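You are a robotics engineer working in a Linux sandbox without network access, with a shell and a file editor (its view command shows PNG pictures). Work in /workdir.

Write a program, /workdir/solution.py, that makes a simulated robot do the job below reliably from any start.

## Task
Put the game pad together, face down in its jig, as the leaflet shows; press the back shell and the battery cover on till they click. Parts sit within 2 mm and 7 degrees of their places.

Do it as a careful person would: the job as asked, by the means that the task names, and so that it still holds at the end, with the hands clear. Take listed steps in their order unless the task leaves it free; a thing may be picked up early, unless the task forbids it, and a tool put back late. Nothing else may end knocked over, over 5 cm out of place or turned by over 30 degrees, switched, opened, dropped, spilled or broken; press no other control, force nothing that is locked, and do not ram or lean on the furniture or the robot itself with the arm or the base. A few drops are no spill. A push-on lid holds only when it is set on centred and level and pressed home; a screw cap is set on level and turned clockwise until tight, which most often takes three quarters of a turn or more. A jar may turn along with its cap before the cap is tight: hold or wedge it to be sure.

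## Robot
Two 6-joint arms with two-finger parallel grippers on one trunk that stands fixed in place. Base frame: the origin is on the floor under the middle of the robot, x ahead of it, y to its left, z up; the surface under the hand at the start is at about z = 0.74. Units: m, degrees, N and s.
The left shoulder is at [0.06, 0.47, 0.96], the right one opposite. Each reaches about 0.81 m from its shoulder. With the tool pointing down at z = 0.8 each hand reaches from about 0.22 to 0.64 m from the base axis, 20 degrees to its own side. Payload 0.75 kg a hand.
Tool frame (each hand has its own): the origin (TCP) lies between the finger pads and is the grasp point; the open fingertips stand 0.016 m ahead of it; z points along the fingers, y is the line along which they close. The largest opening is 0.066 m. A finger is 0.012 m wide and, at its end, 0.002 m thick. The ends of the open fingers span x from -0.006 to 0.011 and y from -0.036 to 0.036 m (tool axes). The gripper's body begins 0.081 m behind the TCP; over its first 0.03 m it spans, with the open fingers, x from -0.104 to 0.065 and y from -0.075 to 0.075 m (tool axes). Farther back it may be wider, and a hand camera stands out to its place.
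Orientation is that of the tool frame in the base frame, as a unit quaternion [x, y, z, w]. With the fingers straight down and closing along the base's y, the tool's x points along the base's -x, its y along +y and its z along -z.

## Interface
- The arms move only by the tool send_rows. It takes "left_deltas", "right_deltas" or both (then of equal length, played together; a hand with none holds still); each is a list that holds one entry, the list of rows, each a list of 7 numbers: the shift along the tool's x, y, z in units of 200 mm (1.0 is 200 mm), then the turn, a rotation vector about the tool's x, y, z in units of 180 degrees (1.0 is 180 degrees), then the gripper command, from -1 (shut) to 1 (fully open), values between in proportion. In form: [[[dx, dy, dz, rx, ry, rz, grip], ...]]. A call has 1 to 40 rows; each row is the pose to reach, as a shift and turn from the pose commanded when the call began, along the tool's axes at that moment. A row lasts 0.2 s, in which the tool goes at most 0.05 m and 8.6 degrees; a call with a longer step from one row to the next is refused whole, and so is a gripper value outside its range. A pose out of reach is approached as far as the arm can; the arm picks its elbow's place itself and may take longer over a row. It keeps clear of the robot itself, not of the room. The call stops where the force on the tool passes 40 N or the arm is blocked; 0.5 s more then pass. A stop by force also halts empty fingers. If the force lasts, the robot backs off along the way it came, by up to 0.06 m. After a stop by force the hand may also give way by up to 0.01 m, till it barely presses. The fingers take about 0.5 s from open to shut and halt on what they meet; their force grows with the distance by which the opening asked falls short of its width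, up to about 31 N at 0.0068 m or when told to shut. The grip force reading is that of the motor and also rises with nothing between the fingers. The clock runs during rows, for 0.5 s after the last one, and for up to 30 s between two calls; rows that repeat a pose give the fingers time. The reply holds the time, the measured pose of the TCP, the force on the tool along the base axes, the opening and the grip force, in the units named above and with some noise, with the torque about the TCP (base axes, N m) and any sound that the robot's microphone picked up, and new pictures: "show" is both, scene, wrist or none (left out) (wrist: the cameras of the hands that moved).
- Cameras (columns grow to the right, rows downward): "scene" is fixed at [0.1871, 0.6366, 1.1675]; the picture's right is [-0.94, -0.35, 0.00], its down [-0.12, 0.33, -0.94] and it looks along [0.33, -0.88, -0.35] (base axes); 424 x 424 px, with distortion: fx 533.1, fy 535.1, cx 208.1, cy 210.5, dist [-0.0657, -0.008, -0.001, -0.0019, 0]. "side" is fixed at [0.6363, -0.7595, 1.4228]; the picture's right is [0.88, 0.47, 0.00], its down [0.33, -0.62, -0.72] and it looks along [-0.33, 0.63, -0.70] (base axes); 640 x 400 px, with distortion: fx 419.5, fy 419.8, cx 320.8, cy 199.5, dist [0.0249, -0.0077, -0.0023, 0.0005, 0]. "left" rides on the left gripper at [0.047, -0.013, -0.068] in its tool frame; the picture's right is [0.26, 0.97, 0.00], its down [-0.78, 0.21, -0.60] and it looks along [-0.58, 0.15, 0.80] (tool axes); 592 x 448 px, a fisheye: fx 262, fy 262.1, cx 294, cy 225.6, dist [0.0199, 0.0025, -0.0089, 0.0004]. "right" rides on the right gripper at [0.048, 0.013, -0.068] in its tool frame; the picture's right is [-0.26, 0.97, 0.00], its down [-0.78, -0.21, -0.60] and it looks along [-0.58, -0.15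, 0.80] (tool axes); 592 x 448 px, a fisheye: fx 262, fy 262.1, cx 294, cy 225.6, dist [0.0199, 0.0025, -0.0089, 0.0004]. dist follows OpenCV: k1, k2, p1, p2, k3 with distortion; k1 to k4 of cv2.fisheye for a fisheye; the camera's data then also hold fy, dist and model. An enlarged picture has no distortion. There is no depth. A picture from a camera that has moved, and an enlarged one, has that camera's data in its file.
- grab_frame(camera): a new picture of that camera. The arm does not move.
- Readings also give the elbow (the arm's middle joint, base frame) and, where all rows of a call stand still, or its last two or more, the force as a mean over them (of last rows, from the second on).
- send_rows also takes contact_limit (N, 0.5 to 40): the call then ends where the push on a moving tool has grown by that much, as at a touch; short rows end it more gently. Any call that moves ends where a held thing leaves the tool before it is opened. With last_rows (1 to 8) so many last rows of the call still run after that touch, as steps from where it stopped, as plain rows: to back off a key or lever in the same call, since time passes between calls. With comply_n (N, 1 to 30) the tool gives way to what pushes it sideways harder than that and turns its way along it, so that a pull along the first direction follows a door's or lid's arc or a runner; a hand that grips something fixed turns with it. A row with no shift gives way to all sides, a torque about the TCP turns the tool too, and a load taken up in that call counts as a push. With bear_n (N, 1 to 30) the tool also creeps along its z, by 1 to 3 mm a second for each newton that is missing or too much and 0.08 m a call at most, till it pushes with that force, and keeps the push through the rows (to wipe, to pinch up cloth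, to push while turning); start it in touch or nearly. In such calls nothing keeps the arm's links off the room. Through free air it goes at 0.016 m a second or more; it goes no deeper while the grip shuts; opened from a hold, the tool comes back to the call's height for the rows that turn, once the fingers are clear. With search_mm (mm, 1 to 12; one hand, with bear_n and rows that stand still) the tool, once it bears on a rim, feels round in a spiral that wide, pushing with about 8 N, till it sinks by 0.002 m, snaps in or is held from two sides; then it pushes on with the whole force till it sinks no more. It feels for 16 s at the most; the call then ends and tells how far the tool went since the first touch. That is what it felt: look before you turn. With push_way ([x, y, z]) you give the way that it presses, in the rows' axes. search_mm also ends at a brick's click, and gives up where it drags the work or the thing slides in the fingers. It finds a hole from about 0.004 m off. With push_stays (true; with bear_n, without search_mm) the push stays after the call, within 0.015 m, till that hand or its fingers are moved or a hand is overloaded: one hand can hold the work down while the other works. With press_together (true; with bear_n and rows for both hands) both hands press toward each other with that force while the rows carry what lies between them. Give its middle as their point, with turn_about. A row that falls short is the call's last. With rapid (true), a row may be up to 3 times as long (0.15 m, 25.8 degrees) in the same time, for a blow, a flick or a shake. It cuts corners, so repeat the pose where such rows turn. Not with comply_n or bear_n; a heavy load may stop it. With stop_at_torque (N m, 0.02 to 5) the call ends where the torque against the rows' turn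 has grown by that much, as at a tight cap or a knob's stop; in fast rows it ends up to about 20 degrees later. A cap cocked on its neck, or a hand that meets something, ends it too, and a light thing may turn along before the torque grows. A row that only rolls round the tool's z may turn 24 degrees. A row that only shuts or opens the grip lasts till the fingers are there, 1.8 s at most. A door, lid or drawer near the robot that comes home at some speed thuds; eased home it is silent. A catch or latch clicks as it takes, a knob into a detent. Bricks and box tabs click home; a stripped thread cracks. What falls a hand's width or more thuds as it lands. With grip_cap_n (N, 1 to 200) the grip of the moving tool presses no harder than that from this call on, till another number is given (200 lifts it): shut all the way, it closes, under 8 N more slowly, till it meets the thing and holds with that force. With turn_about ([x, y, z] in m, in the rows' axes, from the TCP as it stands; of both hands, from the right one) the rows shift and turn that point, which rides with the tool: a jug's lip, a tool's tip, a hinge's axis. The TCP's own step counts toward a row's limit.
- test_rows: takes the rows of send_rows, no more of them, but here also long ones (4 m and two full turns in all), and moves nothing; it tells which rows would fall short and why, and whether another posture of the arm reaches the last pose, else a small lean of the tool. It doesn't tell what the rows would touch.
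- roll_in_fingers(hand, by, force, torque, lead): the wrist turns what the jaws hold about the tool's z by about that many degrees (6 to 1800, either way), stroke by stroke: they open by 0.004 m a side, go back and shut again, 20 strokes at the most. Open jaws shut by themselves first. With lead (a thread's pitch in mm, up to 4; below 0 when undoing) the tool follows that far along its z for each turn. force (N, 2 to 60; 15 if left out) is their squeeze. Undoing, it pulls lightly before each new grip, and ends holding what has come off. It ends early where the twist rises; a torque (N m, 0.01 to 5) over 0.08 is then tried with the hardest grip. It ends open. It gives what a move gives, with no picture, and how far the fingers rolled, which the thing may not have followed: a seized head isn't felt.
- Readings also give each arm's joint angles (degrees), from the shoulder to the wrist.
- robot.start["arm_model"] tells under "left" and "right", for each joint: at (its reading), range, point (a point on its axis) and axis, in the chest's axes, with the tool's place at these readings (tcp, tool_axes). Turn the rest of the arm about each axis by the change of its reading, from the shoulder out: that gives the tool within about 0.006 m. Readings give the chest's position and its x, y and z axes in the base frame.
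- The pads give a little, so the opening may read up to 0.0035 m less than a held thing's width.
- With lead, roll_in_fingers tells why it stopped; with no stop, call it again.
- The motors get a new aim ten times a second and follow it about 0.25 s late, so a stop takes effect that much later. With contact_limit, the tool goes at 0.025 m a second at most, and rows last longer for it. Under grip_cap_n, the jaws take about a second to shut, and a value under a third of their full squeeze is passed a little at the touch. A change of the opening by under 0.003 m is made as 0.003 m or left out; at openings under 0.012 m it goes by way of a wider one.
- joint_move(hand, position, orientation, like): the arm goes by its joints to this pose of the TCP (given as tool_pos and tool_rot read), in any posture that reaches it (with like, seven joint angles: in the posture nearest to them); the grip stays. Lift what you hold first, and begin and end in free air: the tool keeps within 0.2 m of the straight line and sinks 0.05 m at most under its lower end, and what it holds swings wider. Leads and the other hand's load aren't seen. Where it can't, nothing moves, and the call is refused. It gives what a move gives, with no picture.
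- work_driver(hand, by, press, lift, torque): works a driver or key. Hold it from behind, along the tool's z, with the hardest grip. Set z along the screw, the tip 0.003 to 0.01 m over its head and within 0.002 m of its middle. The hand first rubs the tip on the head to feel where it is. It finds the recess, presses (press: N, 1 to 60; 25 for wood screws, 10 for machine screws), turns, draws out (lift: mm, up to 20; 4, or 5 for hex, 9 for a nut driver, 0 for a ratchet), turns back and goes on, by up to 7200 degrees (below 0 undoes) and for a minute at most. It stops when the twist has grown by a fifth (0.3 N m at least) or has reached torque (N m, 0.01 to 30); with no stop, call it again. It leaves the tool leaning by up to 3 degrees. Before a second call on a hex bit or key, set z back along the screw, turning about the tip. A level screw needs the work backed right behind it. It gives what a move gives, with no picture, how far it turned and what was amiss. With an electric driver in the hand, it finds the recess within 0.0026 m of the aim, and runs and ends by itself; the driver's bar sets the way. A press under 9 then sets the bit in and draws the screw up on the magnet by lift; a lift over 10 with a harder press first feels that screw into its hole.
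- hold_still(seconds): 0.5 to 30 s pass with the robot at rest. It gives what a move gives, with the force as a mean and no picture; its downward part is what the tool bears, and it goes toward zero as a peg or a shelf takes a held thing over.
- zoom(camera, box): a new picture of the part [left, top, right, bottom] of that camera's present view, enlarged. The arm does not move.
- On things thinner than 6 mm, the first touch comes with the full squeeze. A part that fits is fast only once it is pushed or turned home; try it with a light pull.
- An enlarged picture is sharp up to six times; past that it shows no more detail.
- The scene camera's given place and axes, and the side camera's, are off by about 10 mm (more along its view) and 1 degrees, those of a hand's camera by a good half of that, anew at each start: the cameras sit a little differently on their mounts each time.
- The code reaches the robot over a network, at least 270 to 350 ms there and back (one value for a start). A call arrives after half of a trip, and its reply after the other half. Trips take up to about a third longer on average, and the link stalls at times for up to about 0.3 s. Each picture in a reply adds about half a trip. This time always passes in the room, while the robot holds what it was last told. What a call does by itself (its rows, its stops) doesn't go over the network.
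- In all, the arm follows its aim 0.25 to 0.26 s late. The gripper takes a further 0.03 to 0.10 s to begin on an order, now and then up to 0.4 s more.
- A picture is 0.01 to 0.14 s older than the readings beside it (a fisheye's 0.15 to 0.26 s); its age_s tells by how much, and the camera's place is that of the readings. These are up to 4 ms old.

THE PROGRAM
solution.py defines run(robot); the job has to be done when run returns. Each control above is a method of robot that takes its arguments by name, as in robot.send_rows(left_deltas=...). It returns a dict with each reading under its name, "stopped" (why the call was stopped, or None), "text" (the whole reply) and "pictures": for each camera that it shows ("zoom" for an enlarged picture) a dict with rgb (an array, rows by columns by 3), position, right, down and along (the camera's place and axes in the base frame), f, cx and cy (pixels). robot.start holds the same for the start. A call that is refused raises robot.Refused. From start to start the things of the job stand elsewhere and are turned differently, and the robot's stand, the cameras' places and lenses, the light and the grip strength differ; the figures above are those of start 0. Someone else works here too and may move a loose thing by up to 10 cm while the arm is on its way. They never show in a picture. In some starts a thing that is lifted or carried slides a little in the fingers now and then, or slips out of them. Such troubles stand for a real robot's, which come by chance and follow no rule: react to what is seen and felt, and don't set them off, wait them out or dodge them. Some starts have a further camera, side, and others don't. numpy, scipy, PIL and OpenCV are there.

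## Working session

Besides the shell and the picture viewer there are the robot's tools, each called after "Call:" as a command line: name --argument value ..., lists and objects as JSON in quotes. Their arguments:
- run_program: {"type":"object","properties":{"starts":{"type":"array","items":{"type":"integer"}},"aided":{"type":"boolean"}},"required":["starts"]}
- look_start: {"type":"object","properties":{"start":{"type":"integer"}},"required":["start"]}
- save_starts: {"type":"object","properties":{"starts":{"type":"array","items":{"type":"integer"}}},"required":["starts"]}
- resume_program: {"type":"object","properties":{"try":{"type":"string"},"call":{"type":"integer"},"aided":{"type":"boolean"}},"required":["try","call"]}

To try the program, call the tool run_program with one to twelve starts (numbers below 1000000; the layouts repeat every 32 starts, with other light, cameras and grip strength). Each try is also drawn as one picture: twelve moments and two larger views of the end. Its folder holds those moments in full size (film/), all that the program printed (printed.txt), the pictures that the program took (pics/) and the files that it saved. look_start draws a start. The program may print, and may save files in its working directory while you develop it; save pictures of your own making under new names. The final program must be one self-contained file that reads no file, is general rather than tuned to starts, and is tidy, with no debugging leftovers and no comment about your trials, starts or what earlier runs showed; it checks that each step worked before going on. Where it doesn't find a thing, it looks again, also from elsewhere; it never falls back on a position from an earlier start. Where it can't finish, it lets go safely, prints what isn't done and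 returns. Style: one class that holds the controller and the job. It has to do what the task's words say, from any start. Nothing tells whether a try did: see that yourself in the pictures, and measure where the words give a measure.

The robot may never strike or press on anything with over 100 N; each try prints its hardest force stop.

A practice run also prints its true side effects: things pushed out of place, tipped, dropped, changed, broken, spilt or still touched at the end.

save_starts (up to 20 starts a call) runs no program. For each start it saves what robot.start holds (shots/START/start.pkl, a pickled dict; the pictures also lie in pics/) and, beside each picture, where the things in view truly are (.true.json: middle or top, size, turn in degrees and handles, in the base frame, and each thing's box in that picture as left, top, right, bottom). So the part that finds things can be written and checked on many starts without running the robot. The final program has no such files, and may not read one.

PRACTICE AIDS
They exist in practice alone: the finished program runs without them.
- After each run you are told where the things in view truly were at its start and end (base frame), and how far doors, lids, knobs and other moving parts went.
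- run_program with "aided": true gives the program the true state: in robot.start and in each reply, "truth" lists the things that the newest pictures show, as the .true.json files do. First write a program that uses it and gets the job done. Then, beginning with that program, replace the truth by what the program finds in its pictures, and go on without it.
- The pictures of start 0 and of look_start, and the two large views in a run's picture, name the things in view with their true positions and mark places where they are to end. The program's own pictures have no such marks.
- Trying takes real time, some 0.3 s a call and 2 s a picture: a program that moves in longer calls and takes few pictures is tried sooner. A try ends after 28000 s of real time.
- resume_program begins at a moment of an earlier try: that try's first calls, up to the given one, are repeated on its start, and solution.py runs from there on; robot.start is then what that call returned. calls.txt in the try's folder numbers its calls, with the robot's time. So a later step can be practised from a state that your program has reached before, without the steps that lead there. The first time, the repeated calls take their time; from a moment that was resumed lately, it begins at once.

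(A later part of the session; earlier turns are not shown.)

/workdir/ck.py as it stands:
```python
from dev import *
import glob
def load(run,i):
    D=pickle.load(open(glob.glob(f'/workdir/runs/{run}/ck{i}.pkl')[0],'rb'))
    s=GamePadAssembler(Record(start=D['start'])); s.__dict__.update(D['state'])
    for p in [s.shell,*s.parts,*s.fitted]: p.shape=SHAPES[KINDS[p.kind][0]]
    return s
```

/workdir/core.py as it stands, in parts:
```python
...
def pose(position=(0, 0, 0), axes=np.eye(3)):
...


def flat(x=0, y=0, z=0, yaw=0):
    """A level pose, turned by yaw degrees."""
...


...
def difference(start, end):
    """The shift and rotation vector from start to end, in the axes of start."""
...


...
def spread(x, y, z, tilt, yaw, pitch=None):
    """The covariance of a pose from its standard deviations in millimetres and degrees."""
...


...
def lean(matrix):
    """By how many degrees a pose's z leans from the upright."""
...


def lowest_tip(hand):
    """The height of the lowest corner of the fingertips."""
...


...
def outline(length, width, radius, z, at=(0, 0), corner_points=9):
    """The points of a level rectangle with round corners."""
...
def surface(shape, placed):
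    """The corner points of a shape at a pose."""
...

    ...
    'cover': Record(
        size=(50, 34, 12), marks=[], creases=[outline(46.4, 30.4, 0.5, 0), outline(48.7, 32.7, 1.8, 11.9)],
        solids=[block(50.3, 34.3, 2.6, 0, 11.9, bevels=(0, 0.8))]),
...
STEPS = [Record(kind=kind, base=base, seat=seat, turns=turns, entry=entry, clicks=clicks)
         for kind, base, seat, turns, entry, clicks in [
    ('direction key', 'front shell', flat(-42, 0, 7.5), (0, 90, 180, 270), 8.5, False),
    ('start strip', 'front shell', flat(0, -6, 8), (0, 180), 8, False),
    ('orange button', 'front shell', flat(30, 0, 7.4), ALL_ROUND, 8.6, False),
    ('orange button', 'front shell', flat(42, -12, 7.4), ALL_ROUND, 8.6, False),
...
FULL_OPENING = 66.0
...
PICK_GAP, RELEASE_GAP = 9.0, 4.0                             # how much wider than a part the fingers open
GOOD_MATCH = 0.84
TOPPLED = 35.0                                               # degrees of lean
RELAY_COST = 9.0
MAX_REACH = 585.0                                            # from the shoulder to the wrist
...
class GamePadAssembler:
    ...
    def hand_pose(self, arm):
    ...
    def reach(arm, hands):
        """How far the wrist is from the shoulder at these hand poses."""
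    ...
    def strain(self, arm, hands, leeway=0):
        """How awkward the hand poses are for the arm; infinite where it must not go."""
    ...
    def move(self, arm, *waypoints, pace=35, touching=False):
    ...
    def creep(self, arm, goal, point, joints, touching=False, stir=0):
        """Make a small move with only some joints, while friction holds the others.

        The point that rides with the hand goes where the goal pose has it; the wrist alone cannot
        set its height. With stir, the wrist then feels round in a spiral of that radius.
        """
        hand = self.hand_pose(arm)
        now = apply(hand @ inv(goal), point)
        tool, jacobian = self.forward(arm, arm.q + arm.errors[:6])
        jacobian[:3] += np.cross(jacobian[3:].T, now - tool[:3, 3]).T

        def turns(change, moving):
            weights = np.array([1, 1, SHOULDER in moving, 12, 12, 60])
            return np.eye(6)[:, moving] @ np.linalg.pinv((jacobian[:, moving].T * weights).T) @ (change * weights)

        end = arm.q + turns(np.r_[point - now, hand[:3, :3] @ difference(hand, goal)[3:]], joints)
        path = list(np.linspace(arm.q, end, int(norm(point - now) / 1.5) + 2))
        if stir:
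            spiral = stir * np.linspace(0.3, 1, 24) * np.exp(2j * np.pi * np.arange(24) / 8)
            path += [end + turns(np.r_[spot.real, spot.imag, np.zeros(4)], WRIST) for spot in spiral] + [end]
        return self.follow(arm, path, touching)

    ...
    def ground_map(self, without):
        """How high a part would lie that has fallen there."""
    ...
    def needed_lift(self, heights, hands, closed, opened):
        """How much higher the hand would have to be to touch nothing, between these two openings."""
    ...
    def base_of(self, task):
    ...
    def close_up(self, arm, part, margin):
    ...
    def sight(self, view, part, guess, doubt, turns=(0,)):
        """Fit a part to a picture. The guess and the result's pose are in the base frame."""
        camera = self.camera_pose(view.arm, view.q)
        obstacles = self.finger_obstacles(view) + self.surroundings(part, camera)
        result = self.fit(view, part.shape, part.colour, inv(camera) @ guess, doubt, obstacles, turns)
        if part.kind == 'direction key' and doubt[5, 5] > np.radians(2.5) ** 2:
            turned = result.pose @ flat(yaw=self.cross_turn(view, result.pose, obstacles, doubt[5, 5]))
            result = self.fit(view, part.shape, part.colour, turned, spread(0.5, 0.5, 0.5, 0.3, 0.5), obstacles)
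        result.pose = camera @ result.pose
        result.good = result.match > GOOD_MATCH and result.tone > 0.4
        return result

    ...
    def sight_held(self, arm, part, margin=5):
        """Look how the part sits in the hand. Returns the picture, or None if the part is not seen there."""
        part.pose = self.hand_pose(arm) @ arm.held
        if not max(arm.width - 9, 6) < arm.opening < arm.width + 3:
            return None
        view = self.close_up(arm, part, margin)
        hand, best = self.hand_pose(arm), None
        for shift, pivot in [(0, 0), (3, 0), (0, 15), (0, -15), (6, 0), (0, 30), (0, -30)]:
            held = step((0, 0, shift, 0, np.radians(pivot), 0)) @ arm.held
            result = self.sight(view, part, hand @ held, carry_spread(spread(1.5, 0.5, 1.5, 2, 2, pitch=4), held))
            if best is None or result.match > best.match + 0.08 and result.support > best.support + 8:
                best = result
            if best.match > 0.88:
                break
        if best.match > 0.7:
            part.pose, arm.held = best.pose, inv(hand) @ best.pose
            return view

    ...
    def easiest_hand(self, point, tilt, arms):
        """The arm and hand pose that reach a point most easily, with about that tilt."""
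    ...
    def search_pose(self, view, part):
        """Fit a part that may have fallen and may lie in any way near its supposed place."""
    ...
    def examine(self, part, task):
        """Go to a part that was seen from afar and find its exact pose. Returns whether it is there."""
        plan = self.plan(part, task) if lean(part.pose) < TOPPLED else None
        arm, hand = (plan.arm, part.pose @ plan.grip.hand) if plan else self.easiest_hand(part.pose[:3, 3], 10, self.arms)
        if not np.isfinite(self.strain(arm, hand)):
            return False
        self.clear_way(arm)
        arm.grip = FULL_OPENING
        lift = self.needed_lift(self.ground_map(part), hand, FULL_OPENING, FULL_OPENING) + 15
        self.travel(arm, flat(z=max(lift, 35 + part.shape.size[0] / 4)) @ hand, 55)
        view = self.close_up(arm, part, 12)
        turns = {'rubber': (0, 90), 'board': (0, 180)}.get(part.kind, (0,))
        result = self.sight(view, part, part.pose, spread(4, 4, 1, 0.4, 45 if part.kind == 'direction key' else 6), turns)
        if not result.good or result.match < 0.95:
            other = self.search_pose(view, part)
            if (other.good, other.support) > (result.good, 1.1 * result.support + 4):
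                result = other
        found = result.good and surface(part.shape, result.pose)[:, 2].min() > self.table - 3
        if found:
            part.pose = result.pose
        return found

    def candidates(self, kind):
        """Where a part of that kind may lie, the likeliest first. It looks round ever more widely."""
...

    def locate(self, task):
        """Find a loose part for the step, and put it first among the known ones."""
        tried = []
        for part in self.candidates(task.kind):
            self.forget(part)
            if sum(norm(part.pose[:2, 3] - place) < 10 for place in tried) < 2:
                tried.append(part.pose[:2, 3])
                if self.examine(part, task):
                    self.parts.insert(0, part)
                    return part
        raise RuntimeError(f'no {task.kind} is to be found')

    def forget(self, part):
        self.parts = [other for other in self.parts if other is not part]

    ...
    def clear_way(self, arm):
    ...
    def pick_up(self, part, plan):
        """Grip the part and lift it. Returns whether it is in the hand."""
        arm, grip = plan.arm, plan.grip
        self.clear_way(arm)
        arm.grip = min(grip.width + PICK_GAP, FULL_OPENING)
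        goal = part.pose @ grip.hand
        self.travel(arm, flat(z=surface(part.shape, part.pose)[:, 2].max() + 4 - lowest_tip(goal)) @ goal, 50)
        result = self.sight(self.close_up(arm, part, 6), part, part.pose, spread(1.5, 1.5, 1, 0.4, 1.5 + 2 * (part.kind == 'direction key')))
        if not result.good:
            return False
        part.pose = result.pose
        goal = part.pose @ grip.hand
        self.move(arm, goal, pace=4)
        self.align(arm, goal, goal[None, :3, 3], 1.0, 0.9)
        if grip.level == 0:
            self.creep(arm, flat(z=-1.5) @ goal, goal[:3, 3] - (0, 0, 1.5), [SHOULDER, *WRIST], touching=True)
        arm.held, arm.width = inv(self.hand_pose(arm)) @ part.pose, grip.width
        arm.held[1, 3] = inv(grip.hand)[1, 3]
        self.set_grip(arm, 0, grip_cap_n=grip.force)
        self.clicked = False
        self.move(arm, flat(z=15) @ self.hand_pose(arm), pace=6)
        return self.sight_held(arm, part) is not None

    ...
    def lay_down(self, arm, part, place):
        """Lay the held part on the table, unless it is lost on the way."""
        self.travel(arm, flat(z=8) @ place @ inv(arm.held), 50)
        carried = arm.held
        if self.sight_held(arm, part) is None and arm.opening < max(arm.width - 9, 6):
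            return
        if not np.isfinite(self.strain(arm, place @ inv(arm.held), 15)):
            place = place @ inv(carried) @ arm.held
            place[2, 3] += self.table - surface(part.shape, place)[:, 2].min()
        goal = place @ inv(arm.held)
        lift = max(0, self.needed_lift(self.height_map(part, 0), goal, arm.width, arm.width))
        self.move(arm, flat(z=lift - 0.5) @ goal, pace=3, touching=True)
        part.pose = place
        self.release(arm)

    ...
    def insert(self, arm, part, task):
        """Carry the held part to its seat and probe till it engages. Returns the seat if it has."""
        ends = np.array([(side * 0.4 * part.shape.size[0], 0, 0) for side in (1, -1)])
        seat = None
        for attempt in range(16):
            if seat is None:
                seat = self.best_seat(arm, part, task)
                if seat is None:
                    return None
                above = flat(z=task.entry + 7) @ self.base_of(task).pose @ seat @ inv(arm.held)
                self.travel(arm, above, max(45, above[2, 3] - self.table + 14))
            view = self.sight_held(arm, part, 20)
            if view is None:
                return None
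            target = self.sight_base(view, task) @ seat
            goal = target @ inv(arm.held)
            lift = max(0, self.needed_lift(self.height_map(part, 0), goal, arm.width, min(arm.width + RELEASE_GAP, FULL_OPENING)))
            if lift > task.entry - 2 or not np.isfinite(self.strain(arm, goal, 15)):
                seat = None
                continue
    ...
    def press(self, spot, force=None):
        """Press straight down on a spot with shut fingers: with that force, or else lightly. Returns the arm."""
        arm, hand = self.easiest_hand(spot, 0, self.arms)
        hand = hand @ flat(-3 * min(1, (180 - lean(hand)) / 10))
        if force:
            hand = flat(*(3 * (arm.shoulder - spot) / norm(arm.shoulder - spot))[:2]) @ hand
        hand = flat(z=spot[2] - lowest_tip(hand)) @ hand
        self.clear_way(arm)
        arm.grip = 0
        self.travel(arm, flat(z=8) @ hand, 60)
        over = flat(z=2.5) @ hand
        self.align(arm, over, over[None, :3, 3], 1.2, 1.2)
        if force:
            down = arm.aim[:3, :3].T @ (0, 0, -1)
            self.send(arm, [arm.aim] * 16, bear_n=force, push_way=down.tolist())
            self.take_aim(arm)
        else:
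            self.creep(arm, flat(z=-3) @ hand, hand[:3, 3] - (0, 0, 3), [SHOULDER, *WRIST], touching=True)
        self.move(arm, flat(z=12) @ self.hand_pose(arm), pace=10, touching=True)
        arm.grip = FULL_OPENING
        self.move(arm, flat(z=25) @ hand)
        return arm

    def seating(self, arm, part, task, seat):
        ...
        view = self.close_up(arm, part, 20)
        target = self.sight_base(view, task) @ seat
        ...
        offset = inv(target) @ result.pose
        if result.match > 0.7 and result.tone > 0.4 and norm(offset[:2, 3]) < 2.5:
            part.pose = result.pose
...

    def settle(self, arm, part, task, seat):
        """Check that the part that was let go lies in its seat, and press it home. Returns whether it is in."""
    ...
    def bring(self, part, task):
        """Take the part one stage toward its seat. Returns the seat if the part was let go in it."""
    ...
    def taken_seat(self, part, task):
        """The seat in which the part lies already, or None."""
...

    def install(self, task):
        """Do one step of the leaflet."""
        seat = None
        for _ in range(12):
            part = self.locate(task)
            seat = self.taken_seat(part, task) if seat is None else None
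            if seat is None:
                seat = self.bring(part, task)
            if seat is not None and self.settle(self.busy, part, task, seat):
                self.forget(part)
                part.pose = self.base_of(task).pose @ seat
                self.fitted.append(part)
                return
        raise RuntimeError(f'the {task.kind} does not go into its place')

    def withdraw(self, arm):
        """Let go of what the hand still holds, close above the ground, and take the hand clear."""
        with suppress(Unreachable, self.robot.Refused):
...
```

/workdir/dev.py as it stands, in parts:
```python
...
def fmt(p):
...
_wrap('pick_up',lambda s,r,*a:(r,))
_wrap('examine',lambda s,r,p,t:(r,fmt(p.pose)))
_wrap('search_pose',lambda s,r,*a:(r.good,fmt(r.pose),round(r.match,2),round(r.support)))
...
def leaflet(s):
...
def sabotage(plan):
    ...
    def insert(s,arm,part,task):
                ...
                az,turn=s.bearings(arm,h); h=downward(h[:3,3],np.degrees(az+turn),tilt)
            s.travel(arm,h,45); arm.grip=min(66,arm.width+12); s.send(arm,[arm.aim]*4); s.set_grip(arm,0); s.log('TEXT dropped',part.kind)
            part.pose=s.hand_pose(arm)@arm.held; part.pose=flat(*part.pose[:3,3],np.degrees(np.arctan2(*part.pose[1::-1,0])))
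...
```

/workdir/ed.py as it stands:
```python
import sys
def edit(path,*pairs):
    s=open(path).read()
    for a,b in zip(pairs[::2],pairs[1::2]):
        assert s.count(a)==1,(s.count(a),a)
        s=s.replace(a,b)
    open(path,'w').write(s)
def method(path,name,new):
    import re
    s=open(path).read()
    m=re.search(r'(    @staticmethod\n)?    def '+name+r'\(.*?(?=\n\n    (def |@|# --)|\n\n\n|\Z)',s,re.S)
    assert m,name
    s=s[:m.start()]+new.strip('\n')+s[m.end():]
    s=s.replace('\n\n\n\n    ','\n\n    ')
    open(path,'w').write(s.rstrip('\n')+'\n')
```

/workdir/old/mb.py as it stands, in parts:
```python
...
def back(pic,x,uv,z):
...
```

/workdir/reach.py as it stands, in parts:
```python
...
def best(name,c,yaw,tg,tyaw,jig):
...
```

```bash
cd /workdir && python - <<'E'
from ed import *
edit('core.py','outline(48.7, 32.7, 1.8, 11.9)]','outline(50.3, 34.3, 2.6, 10.5)]',
"GOOD_MATCH = 0.84\n","GOOD_MATCH, FAIR_MATCH = 0.84, 0.7                           # shares of a part's edges that a picture must show\nCROSSING = 70.0                                              # at this height a held part clears the game pad\n",
'''            spiral = stir * np.linspace(0.3, 1, 24) * np.exp(2j * np.pi * np.arange(24) / 8)
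''','''            turn = np.arange(32) / 8
            spiral = stir * np.interp(turn, (0, 1.5, 4), (0.3, 1, 0.1)) * np.exp(2j * np.pi * turn)
''',
"the wrist then feels round in a spiral of that radius.","the wrist then feels round in a spiral, out to that radius and back.",
"self.travel(arm, flat(z=max(lift, 35 + part.shape.size[0] / 4)) @ hand, 55)","self.travel(arm, flat(z=max(lift, 35 + part.shape.size[0] / 4)) @ hand)",
"self.travel(arm, flat(z=surface(part.shape, part.pose)[:, 2].max() + 4 - lowest_tip(goal)) @ goal, 50)","self.travel(arm, flat(z=surface(part.shape, part.pose)[:, 2].max() + 4 - lowest_tip(goal)) @ goal)",
"self.travel(arm, flat(z=8) @ place @ inv(arm.held), 50)","self.travel(arm, flat(z=8) @ place @ inv(arm.held))",
'''                above = flat(z=task.entry + 7) @ self.base_of(task).pose @ seat @ inv(arm.held)
                self.travel(arm, above, max(45, above[2, 3] - self.table + 14))
''','''                self.travel(arm, flat(z=task.entry + 7) @ self.base_of(task).pose @ seat @ inv(arm.held))
''',
"self.travel(arm, flat(z=8) @ hand, 60)","self.travel(arm, flat(z=8) @ hand)",
"        result.good = result.match > GOOD_MATCH and result.tone > 0.4\n","        result.good, result.fair = (result.match > least and result.tone > 0.4 for least in (GOOD_MATCH, FAIR_MATCH))\n",
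"        if not result.good:\n            return False\n        part.pose = result.pose\n        goal","        if not result.fair:\n            return False\n        part.pose = result.pose\n        goal",
"        if best.match > 0.7:\n","        if best.match > FAIR_MATCH:\n",
"if result.match > 0.7 and result.tone > 0.4 and norm(offset[:2, 3]) < 2.5:","if result.fair and norm(offset[:2, 3]) < 2.5:",
)
method('core.py','travel','''
    def raised(self, arm, hand, height):
        """The hand pose lifted to that height above the table, and drawn in as far as the arm's length requires."""
        lifted = flat(z=max(0, self.table + height - hand[2, 3])) @ hand
        excess = max(0, self.reach(arm, lifted) - max(self.reach(arm, hand), MAX_REACH))
        inward = (arm.shoulder - hand[:3, 3])[:2]
        return flat(*excess * inward / norm(inward)) @ lifted

    def travel(self, arm, goal, height=CROSSING):
        """Go to a pose, crossing the table with the fingertips at least that far above it.

        Where the wrist cannot swing straight round, it takes an easy posture on the way.
        """
        here = self.hand_pose(arm)
        if norm((goal - here)[:2, 3]) < 15 and norm(difference(here, goal)[3:]) < 0.2:
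            height = max(here[2, 3], goal[2, 3]) - self.table
        start, end = (self.raised(arm, hand, height) for hand in (here, goal))
        try:
            self.move(arm, start, end, goal)
        except Unreachable:
            middle = self.easiest_hand((start + end)[:3, 3] / 2 + (0, 0, 50), 0, [arm])[1]
            self.move(arm, start, middle, end, goal)
''')
method('core.py','examine','''
    def examine(self, part, task, again):
        """Go to a part that was seen from afar and find its exact pose. Returns whether it is there.

        A place that is examined again is seen from another side, and a fair match will do.
        """
        plan = self.plan(part, task) if lean(part.pose) < TOPPLED and not again else None
        arm, hand = (plan.arm, part.pose @ plan.grip.hand) if plan else self.easiest_hand(part.pose[:3, 3], 10, self.arms)
        if not np.isfinite(self.strain(arm, hand)):
            return False
        self.clear_way(arm)
        arm.grip = FULL_OPENING
        lift = self.needed_lift(self.ground_map(part), hand, FULL_OPENING, FULL_OPENING) + 15
        self.travel(arm, flat(z=max(lift, 35 + part.shape.size[0] / 4)) @ hand)
        view = self.close_up(arm, part, 12)
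        turns = {'rubber': (0, 90), 'board': (0, 180)}.get(part.kind, (0,))
        result = self.sight(view, part, part.pose, spread(4, 4, 1, 0.4, 45 if part.kind == 'direction key' else 6), turns)
        if not result.good or result.match < 0.95:
            other = self.search_pose(view, part)
            if (other.good, other.support) > (result.good, 1.1 * result.support + 4):
                result = other
        found = (result.good or again and result.fair) and surface(part.shape, result.pose)[:, 2].min() > self.table - 4
        if found:
            part.pose = result.pose
        return found
''')
method('core.py','locate','''
    def locate(self, task):
        """Find a loose part for the step, and put it first among the known ones."""
        tried = []
        for part in self.candidates(task.kind):
            self.forget(part)
            visits = sum(norm(part.pose[:2, 3] - place) < 10 for place in tried)
            tried.append(part.pose[:2, 3])
            with suppress(Unreachable):
                if visits < 3 and self.examine(part, task, visits > 0):
                    self.parts.insert(0, part)
                    return part
        raise RuntimeError(f'no {task.kind} is to be found')
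''')
method('core.py','install','''
    def install(self, task):
        """Do one step of the leaflet."""
        seat = None
        for _ in range(12):
            with suppress(Unreachable):
                part = self.locate(task)
                seat = self.taken_seat(part, task) if seat is None else None
                if seat is None:
                    seat = self.bring(part, task)
                if seat is not None and self.settle(self.busy, part, task, seat):
                    self.forget(part)
                    part.pose = self.base_of(task).pose @ seat
                    self.fitted.append(part)
                    return
        raise RuntimeError(f'the {task.kind} does not go into its place')
''')
edit('dev.py',"lambda s,r,p,t:(r,fmt(p.pose))","lambda s,r,p,*t:(r,fmt(p.pose))",'s.travel(arm,h,45)','s.travel(arm,h)')
E
python - <<'E'
from ck import *
s=load('027_start8',11); part=[p for p in s.parts if p.kind=='cover'][0]
plan=s.plan(part,STEPS[11]); arm=plan.arm; hand=part.pose@plan.grip.hand
s.follow=lambda arm,path,t: print('ok',len(path),np.degrees(path[-1]))
s.clear_way(arm)
s.travel(arm, flat(z=47) @ hand)
E
grep -h "fit.*button" runs/027*/log.txt | grep -v "t0.[0-3]" | awk '{print $5}' | sort | uniq -c | tail -32 | tr '\n' ' '
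```

```text
ok 26 [ 28.37  -8.77 122.23   1.41  66.86  26.98]
ok 18 [ 60.07  27.78 113.81 -67.89  37.91 115.96]
      7 m0.68       3 m0.69       3 m0.70       2 m0.71       4 m0.72       4 m0.73       3 m0.74       5 m0.75       1 m0.76       4 m0.77       3 m0.78       8 m0.80       7 m0.81       7 m0.82       5 m0.83       7 m0.84      15 m0.85      20 m0.86      12 m0.87      25 m0.88      28 m0.89      12 m0.90      15 m0.91      18 m0.92      26 m0.93      18 m0.94      24 m0.95      23 m0.96      18 m0.97      44 m0.98      55 m0.99     116 m1.00 
```

```bash
cd /workdir && cp core.py old/core_028.py && rm -rf runs/00* runs/01* runs/02[0-4]*
```

```text
(no output)
```

Call:
run_program --starts '[3,4,7,8,14,33,41,42,43,45,47,34]'

```text
start 3: the program ran to its end; ended at 1325 s after 535 calls; force stops 0; side effects: none; picture: runs/028_start3/film.png
truly, at the start (base frame, m): orange pad button middle [0.588, 0.037, 0.746], turned 149.0 degrees; cream pad button middle [0.671, -0.364, 0.746], turned -62.0 degrees; cream pad button middle [0.351, -0.114, 0.746], turned -8.0 degrees; orange pad button middle [0.422, -0.236, 0.746], turned -84.0 degrees; direction key middle [0.403, 0.134, 0.746], turned 104.0 degrees; start key strip middle [0.602, -0.138, 0.745], turned -158.0 degrees; contact rubber middle [0.501, 0.185, 0.756], turned -78.0 degrees; contact rubber middle [0.518, 0.111, 0.756], turned -78.0 degrees; pad circuit board middle [0.569, 0.161, 0.758], turned -78.0 degrees; battery pack middle [0.403, -0.3, 0.744], turned 35.0 degrees; back shell middle [0.537, -0.281, 0.749], turned 4.0 degrees; battery cover middle [0.412, 0.056, 0.746], turned 126.0 degrees; front shell middle [0.525, -0.1, 0.759], turned -90.0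 degrees; alcohol bottle middle [0.425, -0.482, 0.783], turned -80.0 degrees; polish bottle middle [0.35, -0.482, 0.776], turned -95.0 degrees; swab tube middle [0.505, -0.481, 0.783], turned -85.0 degrees
truly, at the end (base frame, m): orange pad button middle [0.513, -0.142, 0.753], turned -89.0 degrees; cream pad button middle [0.525, -0.154, 0.753], turned -94.0 degrees; cream pad button middle [0.537, -0.142, 0.753], turned -16.0 degrees; orange pad button middle [0.525, -0.13, 0.753], turned -99.0 degrees; direction key middle [0.525, -0.058, 0.753], turned 90.0 degrees; start key strip middle [0.519, -0.1, 0.753], turned -90.0 degrees; contact rubber middle [0.525, -0.058, 0.761], turned -180.0 degrees; contact rubber middle [0.525, -0.142, 0.761], turned -90.0 degrees; pad circuit board middle [0.525, -0.1, 0.766], turned -90.0 degrees; battery pack middle [0.525, -0.1, 0.778], turned 90.0 degrees; back shell middle [0.525, -0.1, 0.768], turned 91.0 degrees; battery cover middle [0.525, -0.1, 0.779], turned 91.0 degrees; polish bottle middle [0.35, -0.482, 0.776], turned -95.0 degrees; yellow lead middle [0.422, 0.381, 0.743]; alcohol bottle middle [0.425, -0.482, 0.783], turned -80.0 degrees; swab tube middle [0.505, -0.481, 0.783], turned -85.0 degrees
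done 1316.2

start 4: the program ran to its end; ended at 1359 s after 527 calls; force stops 0; side effects: none; picture: runs/028_start4/film.png
truly, at the start (base frame, m): orange pad button middle [0.331, -0.084, 0.746], turned 38.0 degrees; cream pad button middle [0.341, -0.278, 0.746], turned 30.0 degrees; cream pad button middle [0.305, -0.001, 0.746], turned 51.0 degrees; orange pad button middle [0.374, -0.169, 0.746], turned 15.0 degrees; direction key middle [0.358, 0.132, 0.746], turned 106.0 degrees; start key strip middle [0.323, -0.034, 0.745], turned -171.0 degrees; contact rubber middle [0.463, 0.213, 0.756], turned -89.0 degrees; contact rubber middle [0.464, 0.137, 0.756], turned -89.0 degrees; pad circuit board middle [0.525, 0.176, 0.758], turned -89.0 degrees; battery pack middle [0.383, 0.006, 0.744], turned -136.0 degrees; back shell middle [0.471, -0.25, 0.749], turned 97.0 degrees; battery cover middle [0.568, -0.013, 0.746], turned 47.0 degrees; ribbed rest middle [0.495, 0.175, 0.747], turned -89.0 degrees; front shell middle [0.475, -0.05, 0.759], turned -90.0 degrees; alcohol bottle middle [0.375, -0.432, 0.783], turned -80.0 degrees; polish bottle middle [0.3, -0.432, 0.776], turned -95.0 degrees
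truly, at the end (base frame, m): orange pad button middle [0.475, -0.08, 0.753], turned -5.0 degrees; cream pad button middle [0.487, -0.092, 0.753], turned 152.0 degrees; cream pad button middle [0.475, -0.104, 0.753], turned 70.0 degrees; orange pad button middle [0.463, -0.092, 0.753], turned 49.0 degrees; direction key middle [0.475, -0.008, 0.753], turned 90.0 degrees; start key strip middle [0.469, -0.05, 0.753], turned 90.0 degrees; contact rubber middle [0.476, -0.008, 0.761], turned 180.0 degrees; contact rubber middle [0.475, -0.092, 0.761], turned -90.0 degrees; pad circuit board middle [0.476, -0.05, 0.766], turned -90.0 degrees; battery pack middle [0.475, -0.05, 0.778], turned -90.0 degrees; back shell middle [0.475, -0.05, 0.768], turned 90.0 degrees; battery cover middle [0.475, -0.05, 0.779], turned 90.0 degrees; polish bottle middle [0.3, -0.432, 0.776], turned -95.0 degrees; alcohol bottle middle [0.375, -0.432, 0.783], turned -80.0 degrees; yellow lead middle [0.372, 0.431, 0.743]; swab tube middle [0.455, -0.431, 0.783], turned -85.0 degrees
done 1350.2

start 7: the program ran to its end; ended at 839 s after 353 calls; force stops 0; side effects: none; picture: runs/028_start7/film.png
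truly, at the start (base frame, m): orange pad button middle [0.505, 0.112, 0.746], turned 178.0 degrees; cream pad button middle [0.333, -0.236, 0.746], turned 41.0 degrees; cream pad button middle [0.391, -0.04, 0.746], turned -168.0 degrees; orange pad button middle [0.603, -0.141, 0.746], turned -92.0 degrees; direction key middle [0.398, 0.035, 0.746], turned -11.0 degrees; start key strip middle [0.334, -0.078, 0.745], turned 116.0 degrees; contact rubber middle [0.371, 0.192, 0.756], turned -92.0 degrees; contact rubber middle [0.368, 0.116, 0.756], turned -92.0 degrees; pad circuit board middle [0.43, 0.152, 0.758], turned -92.0 degrees; battery pack middle [0.57, -0.021, 0.744], turned 65.0 degrees; back shell middle [0.403, -0.306, 0.749], turned -13.0 degrees; battery cover middle [0.527, -0.188, 0.746], turned 88.0 degrees; ribbed rest middle [0.4, 0.153, 0.747], turned -92.0 degrees; front shell middle [0.475, -0.05, 0.759], turned -90.0 degrees; polish bottle middle [0.3, -0.432, 0.776], turned -95.0 degrees; alcohol bottle middle [0.375, -0.432, 0.783], turned -80.0 degrees
truly, at the end (base frame, m): orange pad button middle [0.475, -0.08, 0.753], turned 119.0 degrees; cream pad button middle [0.487, -0.092, 0.753], turned 134.0 degrees; cream pad button middle [0.475, -0.104, 0.753], turned -123.0 degrees; orange pad button middle [0.463, -0.092, 0.753], turned -33.0 degrees; direction key middle [0.475, -0.008, 0.753], turned 0.0 degrees; start key strip middle [0.469, -0.05, 0.753], turned 90.0 degrees; contact rubber middle [0.475, -0.092, 0.761], turned -90.0 degrees; contact rubber middle [0.475, -0.008, 0.761], turned -180.0 degrees; pad circuit board middle [0.475, -0.05, 0.766], turned -90.0 degrees; battery pack middle [0.475, -0.05, 0.778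], turned 90.0 degrees; back shell middle [0.475, -0.05, 0.768], turned 90.0 degrees; battery cover middle [0.475, -0.05, 0.779], turned 90.0 degrees; polish bottle middle [0.3, -0.432, 0.776], turned -95.0 degrees; alcohol bottle middle [0.375, -0.432, 0.783], turned -80.0 degrees; yellow lead middle [0.372, 0.431, 0.743]; swab tube middle [0.455, -0.431, 0.783], turned -85.0 degrees
done 830.4

start 8: the program ran to its end; ended at 868 s after 349 calls; force stops 0; side effects: none; picture: runs/028_start8/film.png
truly, at the start (base frame, m): orange pad button middle [0.519, -0.125, 0.746], turned 160.0 degrees; cream pad button middle [0.551, -0.171, 0.746], turned -175.0 degrees; cream pad button middle [0.433, 0.012, 0.746], turned -153.0 degrees; orange pad button middle [0.482, 0.151, 0.746], turned 76.0 degrees; direction key middle [0.444, -0.065, 0.746], turned -105.0 degrees; start key strip middle [0.349, 0.017, 0.745], turned 78.0 degrees; contact rubber middle [0.552, 0.254, 0.756], turned -93.0 degrees; contact rubber middle [0.549, 0.178, 0.756], turned -93.0 degrees; pad circuit board middle [0.611, 0.213, 0.758], turned -93.0 degrees; battery pack middle [0.363, 0.153, 0.744], turned -157.0 degrees; back shell middle [0.616, -0.143, 0.749], turned 91.0 degrees; battery cover middle [0.39, -0.158, 0.746], turned 175.0 degrees; front shell middle [0.525, 0.0, 0.759], turned -90.0 degrees; ribbed rest middle [0.581, 0.214, 0.747], turned -93.0 degrees; yellow lead middle [0.422, 0.481, 0.743]; yellow plug middle [0.534, 0.447, 0.746], turned -90.0 degrees
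truly, at the end (base frame, m): orange pad button middle [0.513, -0.042, 0.753], turned 159.0 degrees; cream pad button middle [0.525, -0.054, 0.753], turned -161.0 degrees; cream pad button middle [0.537, -0.042, 0.753], turned -155.0 degrees; orange pad button middle [0.525, -0.03, 0.753], turned 13.0 degrees; direction key middle [0.525, 0.042, 0.753], turned -89.0 degrees; start key strip middle [0.519, 0.0, 0.753], turned 90.0 degrees; contact rubber middle [0.525, 0.042, 0.761], turned -180.0 degrees; contact rubber middle [0.525, -0.042, 0.761], turned -90.0 degrees; pad circuit board middle [0.525, 0.0, 0.766], turned -90.0 degrees; battery pack middle [0.525, 0.0, 0.778], turned 90.0 degrees; back shell middle [0.525, 0.0, 0.768], turned 90.0 degrees; battery cover middle [0.525, 0.0, 0.779], turned -90.0 degrees; polish bottle middle [0.35, -0.382, 0.776], turned -95.0 degrees; alcohol bottle middle [0.425, -0.382, 0.783], turned -80.0 degrees; swab tube middle [0.505, -0.381, 0.783], turned -85.0 degrees; yellow lead middle [0.422, 0.481, 0.743]
done 858.0

start 14: the program ran to its end; ended at 1032 s after 408 calls; force stops 0; side effects: none; picture: runs/028_start14/film.png
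truly, at the start (base frame, m): orange pad button middle [0.398, -0.016, 0.746], turned -64.0 degrees; cream pad button middle [0.372, -0.096, 0.746], turned 138.0 degrees; cream pad button middle [0.386, 0.016, 0.746], turned 94.0 degrees; orange pad button middle [0.297, -0.124, 0.746], turned -133.0 degrees; direction key middle [0.505, 0.386, 0.746], turned 116.0 degrees; start key strip middle [0.299, 0.083, 0.745], turned -178.0 degrees; contact rubber middle [0.489, 0.296, 0.756], turned -90.0 degrees; contact rubber middle [0.489, 0.22, 0.756], turned -90.0 degrees; pad circuit board middle [0.55, 0.258, 0.758], turned -90.0 degrees; battery pack middle [0.391, 0.204, 0.744], turned 69.0 degrees; back shell middle [0.529, -0.127, 0.749], turned 29.0 degrees; battery cover middle [0.392, -0.169, 0.746], turned -88.0 degrees; ribbed rest middle [0.52, 0.258, 0.747], turned -90.0 degrees; yellow plug middle [0.484, 0.497, 0.746], turned -90.0 degrees; front shell middle [0.475, 0.05, 0.759], turned -90.0 degrees; yellow lead middle [0.372, 0.531, 0.743]
truly, at the end (base frame, m): orange pad button middle [0.463, 0.008, 0.753], turned -30.0 degrees; cream pad button middle [0.487, 0.008, 0.753], turned 135.0 degrees; cream pad button middle [0.475, -0.004, 0.753], turned 76.0 degrees; orange pad button middle [0.475, 0.02, 0.753], turned -116.0 degrees; direction key middle [0.475, 0.092, 0.753], turned 0.0 degrees; start key strip middle [0.469, 0.05, 0.753], turned -89.0 degrees; contact rubber middle [0.475, 0.092, 0.761], turned -180.0 degrees; contact rubber middle [0.475, 0.008, 0.761], turned -90.0 degrees; pad circuit board middle [0.475, 0.05, 0.766], turned -90.0 degrees; battery pack middle [0.475, 0.05, 0.778], turned 90.0 degrees; back shell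 middle [0.475, 0.05, 0.768], turned 90.0 degrees; battery cover middle [0.475, 0.05, 0.779], turned -90.0 degrees; polish bottle middle [0.3, -0.332, 0.776], turned -95.0 degrees; alcohol bottle middle [0.375, -0.332, 0.783], turned -80.0 degrees; swab tube middle [0.455, -0.331, 0.783], turned -85.0 degrees; contact spray can middle [0.535, -0.33, 0.792], turned -105.0 degrees
done 1022.7

start 33: the program ran to its end; ended at 316 s after 129 calls; force stops 0; side effects: pad key on the floor; picture: runs/028_start33/film.png
truly, at the start (base frame, m): orange pad button middle [0.426, -0.303, 0.746], turned 79.0 degrees; cream pad button middle [0.382, -0.089, 0.746], turned 119.0 degrees; cream pad button middle [0.407, -0.209, 0.746], turned -23.0 degrees; orange pad button middle [0.683, -0.296, 0.746], turned 16.0 degrees; direction key middle [0.467, 0.002, 0.746], turned -24.0 degrees; start key strip middle [0.579, -0.268, 0.745], turned -152.0 degrees; contact rubber middle [0.532, 0.175, 0.756], turned -83.0 degrees; contact rubber middle [0.541, 0.099, 0.756], turned -83.0 degrees; pad circuit board middle [0.597, 0.144, 0.758], turned -83.0 degrees; battery pack middle [0.487, -0.076, 0.744], turned 93.0 degrees; back shell middle [0.485, -0.207, 0.749], turned 90.0 degrees; battery cover middle [0.587, -0.357, 0.746], turned -32.0 degrees; polish bottle middle [0.4, -0.482, 0.776], turned -95.0 degrees; alcohol bottle middle [0.475, -0.482, 0.783], turned -80.0 degrees; swab tube middle [0.555, -0.481, 0.783], turned -85.0 degrees; front shell middle [0.575, -0.1, 0.759], turned -90.0 degrees
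truly, at the end (base frame, m): orange pad button middle [0.525, -0.067, 0.006], turned -127.0 degrees; cream pad button middle [0.382, -0.089, 0.746], turned 119.0 degrees; cream pad button middle [0.407, -0.209, 0.746], turned -23.0 degrees; orange pad button middle [0.683, -0.296, 0.746], turned 16.0 degrees; direction key middle [0.575, -0.058, 0.753], turned 0.0 degrees; start key strip middle [0.569, -0.1, 0.753], turned -90.0 degrees; contact rubber middle [0.532, 0.175, 0.756], turned -83.0 degrees; contact rubber middle [0.541, 0.099, 0.756], turned -83.0 degrees; pad circuit board middle [0.597, 0.144, 0.758], turned -83.0 degrees; battery pack middle [0.487, -0.076, 0.744], turned 93.0 degrees; back shell middle [0.485, -0.207, 0.749], turned 90.0 degrees; battery cover middle [0.587, -0.357, 0.746], turned -32.0 degrees; contact spray can middle [0.635, -0.48, 0.792], turned -105.0 degrees; swab tube middle [0.555, -0.481, 0.783], turned -85.0 degrees; leaflet middle [0.833, -0.143, 0.873], turned -91.0 degrees; front shell middle [0.575, -0.1, 0.759], turned -90.0 degrees
FAILED the orange button lies where it cannot be gripped 315.4

start 41: the program ran to its end; ended at 1008 s after 391 calls; force stops 0; side effects: none; picture: runs/028_start41/film.png
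truly, at the start (base frame, m): orange pad button middle [0.342, 0.035, 0.746], turned 94.0 degrees; cream pad button middle [0.401, -0.093, 0.746], turned -21.0 degrees; cream pad button middle [0.325, -0.032, 0.746], turned 127.0 degrees; orange pad button middle [0.351, -0.222, 0.746], turned -109.0 degrees; direction key middle [0.393, -0.176, 0.746], turned 76.0 degrees; start key strip middle [0.37, -0.04, 0.745], turned 47.0 degrees; contact rubber middle [0.502, 0.17, 0.756], turned -86.0 degrees; contact rubber middle [0.507, 0.094, 0.756], turned -86.0 degrees; pad circuit board middle [0.565, 0.136, 0.758], turned -86.0 degrees; battery pack middle [0.378, 0.196, 0.744], turned -38.0 degrees; back shell middle [0.545, -0.264, 0.749], turned 53.0 degrees; battery cover middle [0.578, -0.02, 0.746], turned -140.0 degrees; front shell middle [0.475, -0.05, 0.759], turned -90.0 degrees; ribbed rest middle [0.535, 0.134, 0.747], turned -86.0 degrees; yellow lead middle [0.372, 0.431, 0.743]; yellow plug middle [0.484, 0.397, 0.746], turned -90.0 degrees
truly, at the end (base frame, m): orange pad button middle [0.475, -0.08, 0.753], turned 56.0 degrees; cream pad button middle [0.475, -0.104, 0.753], turned 10.0 degrees; cream pad button middle [0.487, -0.092, 0.753], turned 122.0 degrees; orange pad button middle [0.463, -0.092, 0.753], turned -31.0 degrees; direction key middle [0.475, -0.008, 0.753], turned 0.0 degrees; start key strip middle [0.469, -0.05, 0.753], turned -90.0 degrees; contact rubber middle [0.475, -0.008, 0.761], turned -180.0 degrees; contact rubber middle [0.475, -0.092, 0.761], turned -90.0 degrees; pad circuit board middle [0.475, -0.049, 0.766], turned -90.0 degrees; battery pack middle [0.476, -0.049, 0.778], turned -90.0 degrees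; back shell middle [0.475, -0.05, 0.768], turned 90.0 degrees; battery cover middle [0.475, -0.05, 0.779], turned -90.0 degrees; polish bottle middle [0.3, -0.432, 0.776], turned -95.0 degrees; alcohol bottle middle [0.375, -0.432, 0.783], turned -80.0 degrees; yellow lead middle [0.372, 0.431, 0.743]; swab tube middle [0.455, -0.431, 0.783], turned -85.0 degrees
done 998.9

start 42: the program ran to its end; ended at 924 s after 386 calls; force stops 0; side effects: none; picture: runs/028_start42/film.png
truly, at the start (base frame, m): orange pad button middle [0.333, -0.306, 0.746], turned -36.0 degrees; cream pad button middle [0.605, -0.249, 0.746], turned -89.0 degrees; cream pad button middle [0.391, -0.373, 0.746], turned -147.0 degrees; orange pad button middle [0.386, -0.091, 0.746], turned 171.0 degrees; direction key middle [0.378, -0.046, 0.746], turned -174.0 degrees; start key strip middle [0.388, -0.289, 0.745], turned 98.0 degrees; contact rubber middle [0.514, 0.162, 0.756], turned -89.0 degrees; contact rubber middle [0.516, 0.086, 0.756], turned -89.0 degrees; pad circuit board middle [0.576, 0.125, 0.758], turned -89.0 degrees; battery pack middle [0.305, 0.054, 0.744], turned -28.0 degrees; back shell middle [0.504, -0.269, 0.749], turned -174.0 degrees; battery cover middle [0.381, 0.069, 0.746], turned -35.0 degrees; swab tube middle [0.455, -0.481, 0.783], turned -85.0 degrees; contact spray can middle [0.535, -0.48, 0.792], turned -105.0 degrees; alcohol bottle middle [0.375, -0.482, 0.783], turned -80.0 degrees; front shell middle [0.475, -0.1, 0.759], turned -90.0 degrees
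truly, at the end (base frame, m): orange pad button middle [0.475, -0.13, 0.753], turned -53.0 degrees; cream pad button middle [0.475, -0.154, 0.753], turned -16.0 degrees; cream pad button middle [0.487, -0.142, 0.753], turned -23.0 degrees; orange pad button middle [0.463, -0.142, 0.753], turned -156.0 degrees; direction key middle [0.475, -0.058, 0.753], turned -180.0 degrees; start key strip middle [0.469, -0.1, 0.753], turned 90.0 degrees; contact rubber middle [0.475, -0.058, 0.761], turned -180.0 degrees; contact rubber middle [0.475, -0.142, 0.761], turned -90.0 degrees; pad circuit board middle [0.475, -0.1, 0.766], turned -90.0 degrees; battery pack middle [0.475, -0.1, 0.778], turned -90.0 degrees; back shell middle [0.475, -0.1, 0.768], turned -90.0 degrees; battery cover middle [0.475, -0.1, 0.779], turned -90.0 degrees; polish bottle middle [0.3, -0.482, 0.776], turned -95.0 degrees; alcohol bottle middle [0.375, -0.482, 0.783], turned -80.0 degrees; yellow plug middle [0.484, 0.347, 0.746], turned -90.0 degrees; swab tube middle [0.455, -0.481, 0.783], turned -85.0 degrees
done 915.3

start 43: the program ran to its end; ended at 325 s after 135 calls; force stops 0; side effects: none; picture: runs/028_start43/film.png
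truly, at the start (base frame, m): orange pad button middle [0.402, 0.014, 0.746], turned -110.0 degrees; cream pad button middle [0.288, -0.069, 0.746], turned -142.0 degrees; cream pad button middle [0.362, -0.046, 0.746], turned 33.0 degrees; orange pad button middle [0.439, -0.158, 0.746], turned -93.0 degrees; direction key middle [0.59, 0.014, 0.746], turned -89.0 degrees; start key strip middle [0.336, 0.031, 0.745], turned 95.0 degrees; contact rubber middle [0.52, 0.249, 0.756], turned -99.0 degrees; contact rubber middle [0.508, 0.174, 0.756], turned -99.0 degrees; pad circuit board middle [0.574, 0.202, 0.758], turned -99.0 degrees; battery pack middle [0.357, 0.126, 0.744], turned 141.0 degrees; back shell middle [0.564, -0.205, 0.749], turned 90.0 degrees; battery cover middle [0.348, -0.14, 0.746], turned 107.0 degrees; front shell middle [0.475, 0.0, 0.759], turned -90.0 degrees; alcohol bottle middle [0.375, -0.382, 0.783], turned -80.0 degrees; polish bottle middle [0.3, -0.382, 0.776], turned -95.0 degrees; ribbed rest middle [0.545, 0.207, 0.747], turned -99.0 degrees
truly, at the end (base frame, m): orange pad button middle [0.402, 0.014, 0.746], turned -110.0 degrees; cream pad button middle [0.288, -0.069, 0.746], turned -142.0 degrees; cream pad button middle [0.362, -0.046, 0.746], turned 33.0 degrees; orange pad button middle [0.439, -0.158, 0.746], turned -93.0 degrees; direction key middle [0.475, 0.042, 0.753], turned -179.0 degrees; start key strip middle [0.261, 0.064, 0.745], turned 124.0 degrees; contact rubber middle [0.52, 0.249, 0.756], turned -99.0 degrees; contact rubber middle [0.508, 0.174, 0.756], turned -99.0 degrees; pad circuit board middle [0.574, 0.202, 0.758], turned -99.0 degrees; battery pack middle [0.357, 0.126, 0.744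], turned 141.0 degrees; back shell middle [0.564, -0.205, 0.749], turned 90.0 degrees; battery cover middle [0.348, -0.14, 0.746], turned 107.0 degrees; alcohol bottle middle [0.375, -0.382, 0.783], turned -80.0 degrees; polish bottle middle [0.3, -0.382, 0.776], turned -95.0 degrees; swab tube middle [0.455, -0.381, 0.783], turned -85.0 degrees; contact spray can middle [0.535, -0.38, 0.792], turned -105.0 degrees
FAILED no start strip is to be found 324.9

start 45: the program ran to its end; ended at 892 s after 366 calls; force stops 0; side effects: none; picture: runs/028_start45/film.png
truly, at the start (base frame, m): orange pad button middle [0.378, -0.192, 0.746], turned -76.0 degrees; cream pad button middle [0.42, -0.101, 0.746], turned -58.0 degrees; cream pad button middle [0.55, -0.13, 0.746], turned 39.0 degrees; orange pad button middle [0.366, -0.227, 0.746], turned 64.0 degrees; direction key middle [0.384, 0.195, 0.746], turned 92.0 degrees; start key strip middle [0.37, 0.06, 0.745], turned -18.0 degrees; contact rubber middle [0.539, 0.24, 0.756], turned -90.0 degrees; contact rubber middle [0.54, 0.164, 0.756], turned -90.0 degrees; pad circuit board middle [0.601, 0.202, 0.758], turned -90.0 degrees; battery pack middle [0.551, -0.189, 0.744], turned -25.0 degrees; back shell middle [0.579, -0.282, 0.749], turned 11.0 degrees; battery cover middle [0.345, -0.058, 0.746], turned 67.0 degrees; polish bottle middle [0.35, -0.382, 0.776], turned -95.0 degrees; alcohol bottle middle [0.425, -0.382, 0.783], turned -80.0 degrees; swab tube middle [0.505, -0.381, 0.783], turned -85.0 degrees; contact spray can middle [0.585, -0.38, 0.792], turned -105.0 degrees
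truly, at the end (base frame, m): orange pad button middle [0.513, -0.041, 0.753], turned -31.0 degrees; cream pad button middle [0.537, -0.042, 0.753], turned -24.0 degrees; cream pad button middle [0.525, -0.053, 0.753], turned 69.0 degrees; orange pad button middle [0.525, -0.03, 0.753], turned 112.0 degrees; direction key middle [0.525, 0.043, 0.753], turned 0.0 degrees; start key strip middle [0.519, 0.0, 0.753], turned 90.0 degrees; contact rubber middle [0.526, 0.042, 0.761], turned -180.0 degrees; contact rubber middle [0.525, -0.042, 0.761], turned -90.0 degrees; pad circuit board middle [0.525, 0.001, 0.766], turned -90.0 degrees; battery pack middle [0.525, 0.0, 0.778], turned 90.0 degrees; back shell middle [0.525, 0.0, 0.768], turned 90.0 degrees; battery cover middle [0.525, 0.0, 0.779], turned 90.0 degrees; polish bottle middle [0.35, -0.382, 0.776], turned -95.0 degrees; alcohol bottle middle [0.425, -0.382, 0.783], turned -80.0 degrees; swab tube middle [0.505, -0.381, 0.783], turned -85.0 degrees; yellow lead middle [0.422, 0.481, 0.743]
done 882.5

start 47: the program ran to its end; ended at 997 s after 422 calls; force stops 0; side effects: none; picture: runs/028_start47/film.png
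truly, at the start (base frame, m): orange pad button middle [0.561, -0.173, 0.746], turned 59.0 degrees; cream pad button middle [0.405, -0.086, 0.746], turned -166.0 degrees; cream pad button middle [0.573, -0.092, 0.746], turned -138.0 degrees; orange pad button middle [0.546, -0.241, 0.746], turned 14.0 degrees; direction key middle [0.376, -0.274, 0.746], turned 27.0 degrees; start key strip middle [0.451, -0.421, 0.745], turned -110.0 degrees; contact rubber middle [0.491, 0.111, 0.756], turned -81.0 degrees; contact rubber middle [0.503, 0.036, 0.756], turned -81.0 degrees; pad circuit board middle [0.557, 0.083, 0.758], turned -81.0 degrees; battery pack middle [0.354, -0.126, 0.744], turned 31.0 degrees; back shell middle [0.564, -0.366, 0.749], turned -83.0 degrees; battery cover middle [0.452, -0.284, 0.746], turned -85.0 degrees; front shell middle [0.475, -0.15, 0.759], turned -90.0 degrees; alcohol bottle middle [0.375, -0.532, 0.783], turned -80.0 degrees; swab tube middle [0.455, -0.531, 0.783], turned -85.0 degrees; polish bottle middle [0.3, -0.532, 0.776], turned -95.0 degrees
truly, at the end (base frame, m): orange pad button middle [0.463, -0.192, 0.753], turned 46.0 degrees; cream pad button middle [0.487, -0.192, 0.753], turned 121.0 degrees; cream pad button middle [0.475, -0.204, 0.753], turned 146.0 degrees; orange pad button middle [0.475, -0.18, 0.753], turned -3.0 degrees; direction key middle [0.475, -0.108, 0.753], turned 89.0 degrees; start key strip middle [0.469, -0.15, 0.753], turned -90.0 degrees; contact rubber middle [0.475, -0.108, 0.761], turned 0.0 degrees; contact rubber middle [0.475, -0.192, 0.761], turned -90.0 degrees; pad circuit board middle [0.475, -0.15, 0.766], turned -90.0 degrees; battery pack middle [0.475, -0.149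, 0.778], turned 90.0 degrees; back shell middle [0.475, -0.15, 0.768], turned -90.0 degrees; battery cover middle [0.475, -0.15, 0.779], turned -90.0 degrees; yellow lead middle [0.372, 0.331, 0.743]; polish bottle middle [0.3, -0.532, 0.776], turned -95.0 degrees; alcohol bottle middle [0.375, -0.532, 0.783], turned -80.0 degrees; swab tube middle [0.455, -0.531, 0.783], turned -85.0 degrees
done 988.9

start 34: the program ran to its end; ended at 971 s after 415 calls; force stops 0; side effects: none; picture: runs/028_start34/film.png
truly, at the start (base frame, m): orange pad button middle [0.359, -0.017, 0.746], turned 171.0 degrees; cream pad button middle [0.395, 0.028, 0.746], turned -18.0 degrees; cream pad button middle [0.289, -0.125, 0.746], turned -164.0 degrees; orange pad button middle [0.397, -0.112, 0.746], turned 178.0 degrees; direction key middle [0.342, -0.08, 0.746], turned 138.0 degrees; start key strip middle [0.602, 0.076, 0.745], turned -114.0 degrees; contact rubber middle [0.468, 0.215, 0.756], turned -84.0 degrees; contact rubber middle [0.477, 0.139, 0.756], turned -84.0 degrees; pad circuit board middle [0.533, 0.184, 0.758], turned -84.0 degrees; battery pack middle [0.363, 0.123, 0.744], turned 73.0 degrees; back shell middle [0.402, -0.248, 0.749], turned 169.0 degrees; battery cover middle [0.587, -0.324, 0.746], turned -16.0 degrees; front shell middle [0.475, -0.05, 0.759], turned -90.0 degrees; ribbed rest middle [0.503, 0.18, 0.747], turned -84.0 degrees; yellow lead middle [0.372, 0.431, 0.743]; yellow plug middle [0.484, 0.397, 0.746], turned -90.0 degrees
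truly, at the end (base frame, m): orange pad button middle [0.463, -0.092, 0.753], turned -172.0 degrees; cream pad button middle [0.475, -0.104, 0.753], turned -6.0 degrees; cream pad button middle [0.487, -0.092, 0.753], turned -72.0 degrees; orange pad button middle [0.475, -0.08, 0.753], turned 150.0 degrees; direction key middle [0.475, -0.008, 0.753], turned 90.0 degrees; start key strip middle [0.469, -0.05, 0.753], turned 90.0 degrees; contact rubber middle [0.475, -0.091, 0.761], turned -90.0 degrees; contact rubber middle [0.475, -0.008, 0.761], turned -180.0 degrees; pad circuit board middle [0.474, -0.049, 0.766], turned -90.0 degrees; battery pack middle [0.475, -0.049, 0.778], turned 90.0 degrees; back shell middle [0.475, -0.05, 0.768], turned -90.0 degrees; battery cover middle [0.475, -0.05, 0.779], turned 90.0 degrees; polish bottle middle [0.3, -0.432, 0.776], turned -95.0 degrees; alcohol bottle middle [0.375, -0.432, 0.783], turned -80.0 degrees; yellow lead middle [0.372, 0.431, 0.743]; swab tube middle [0.455, -0.431, 0.783], turned -85.0 degrees
done 962.4
```

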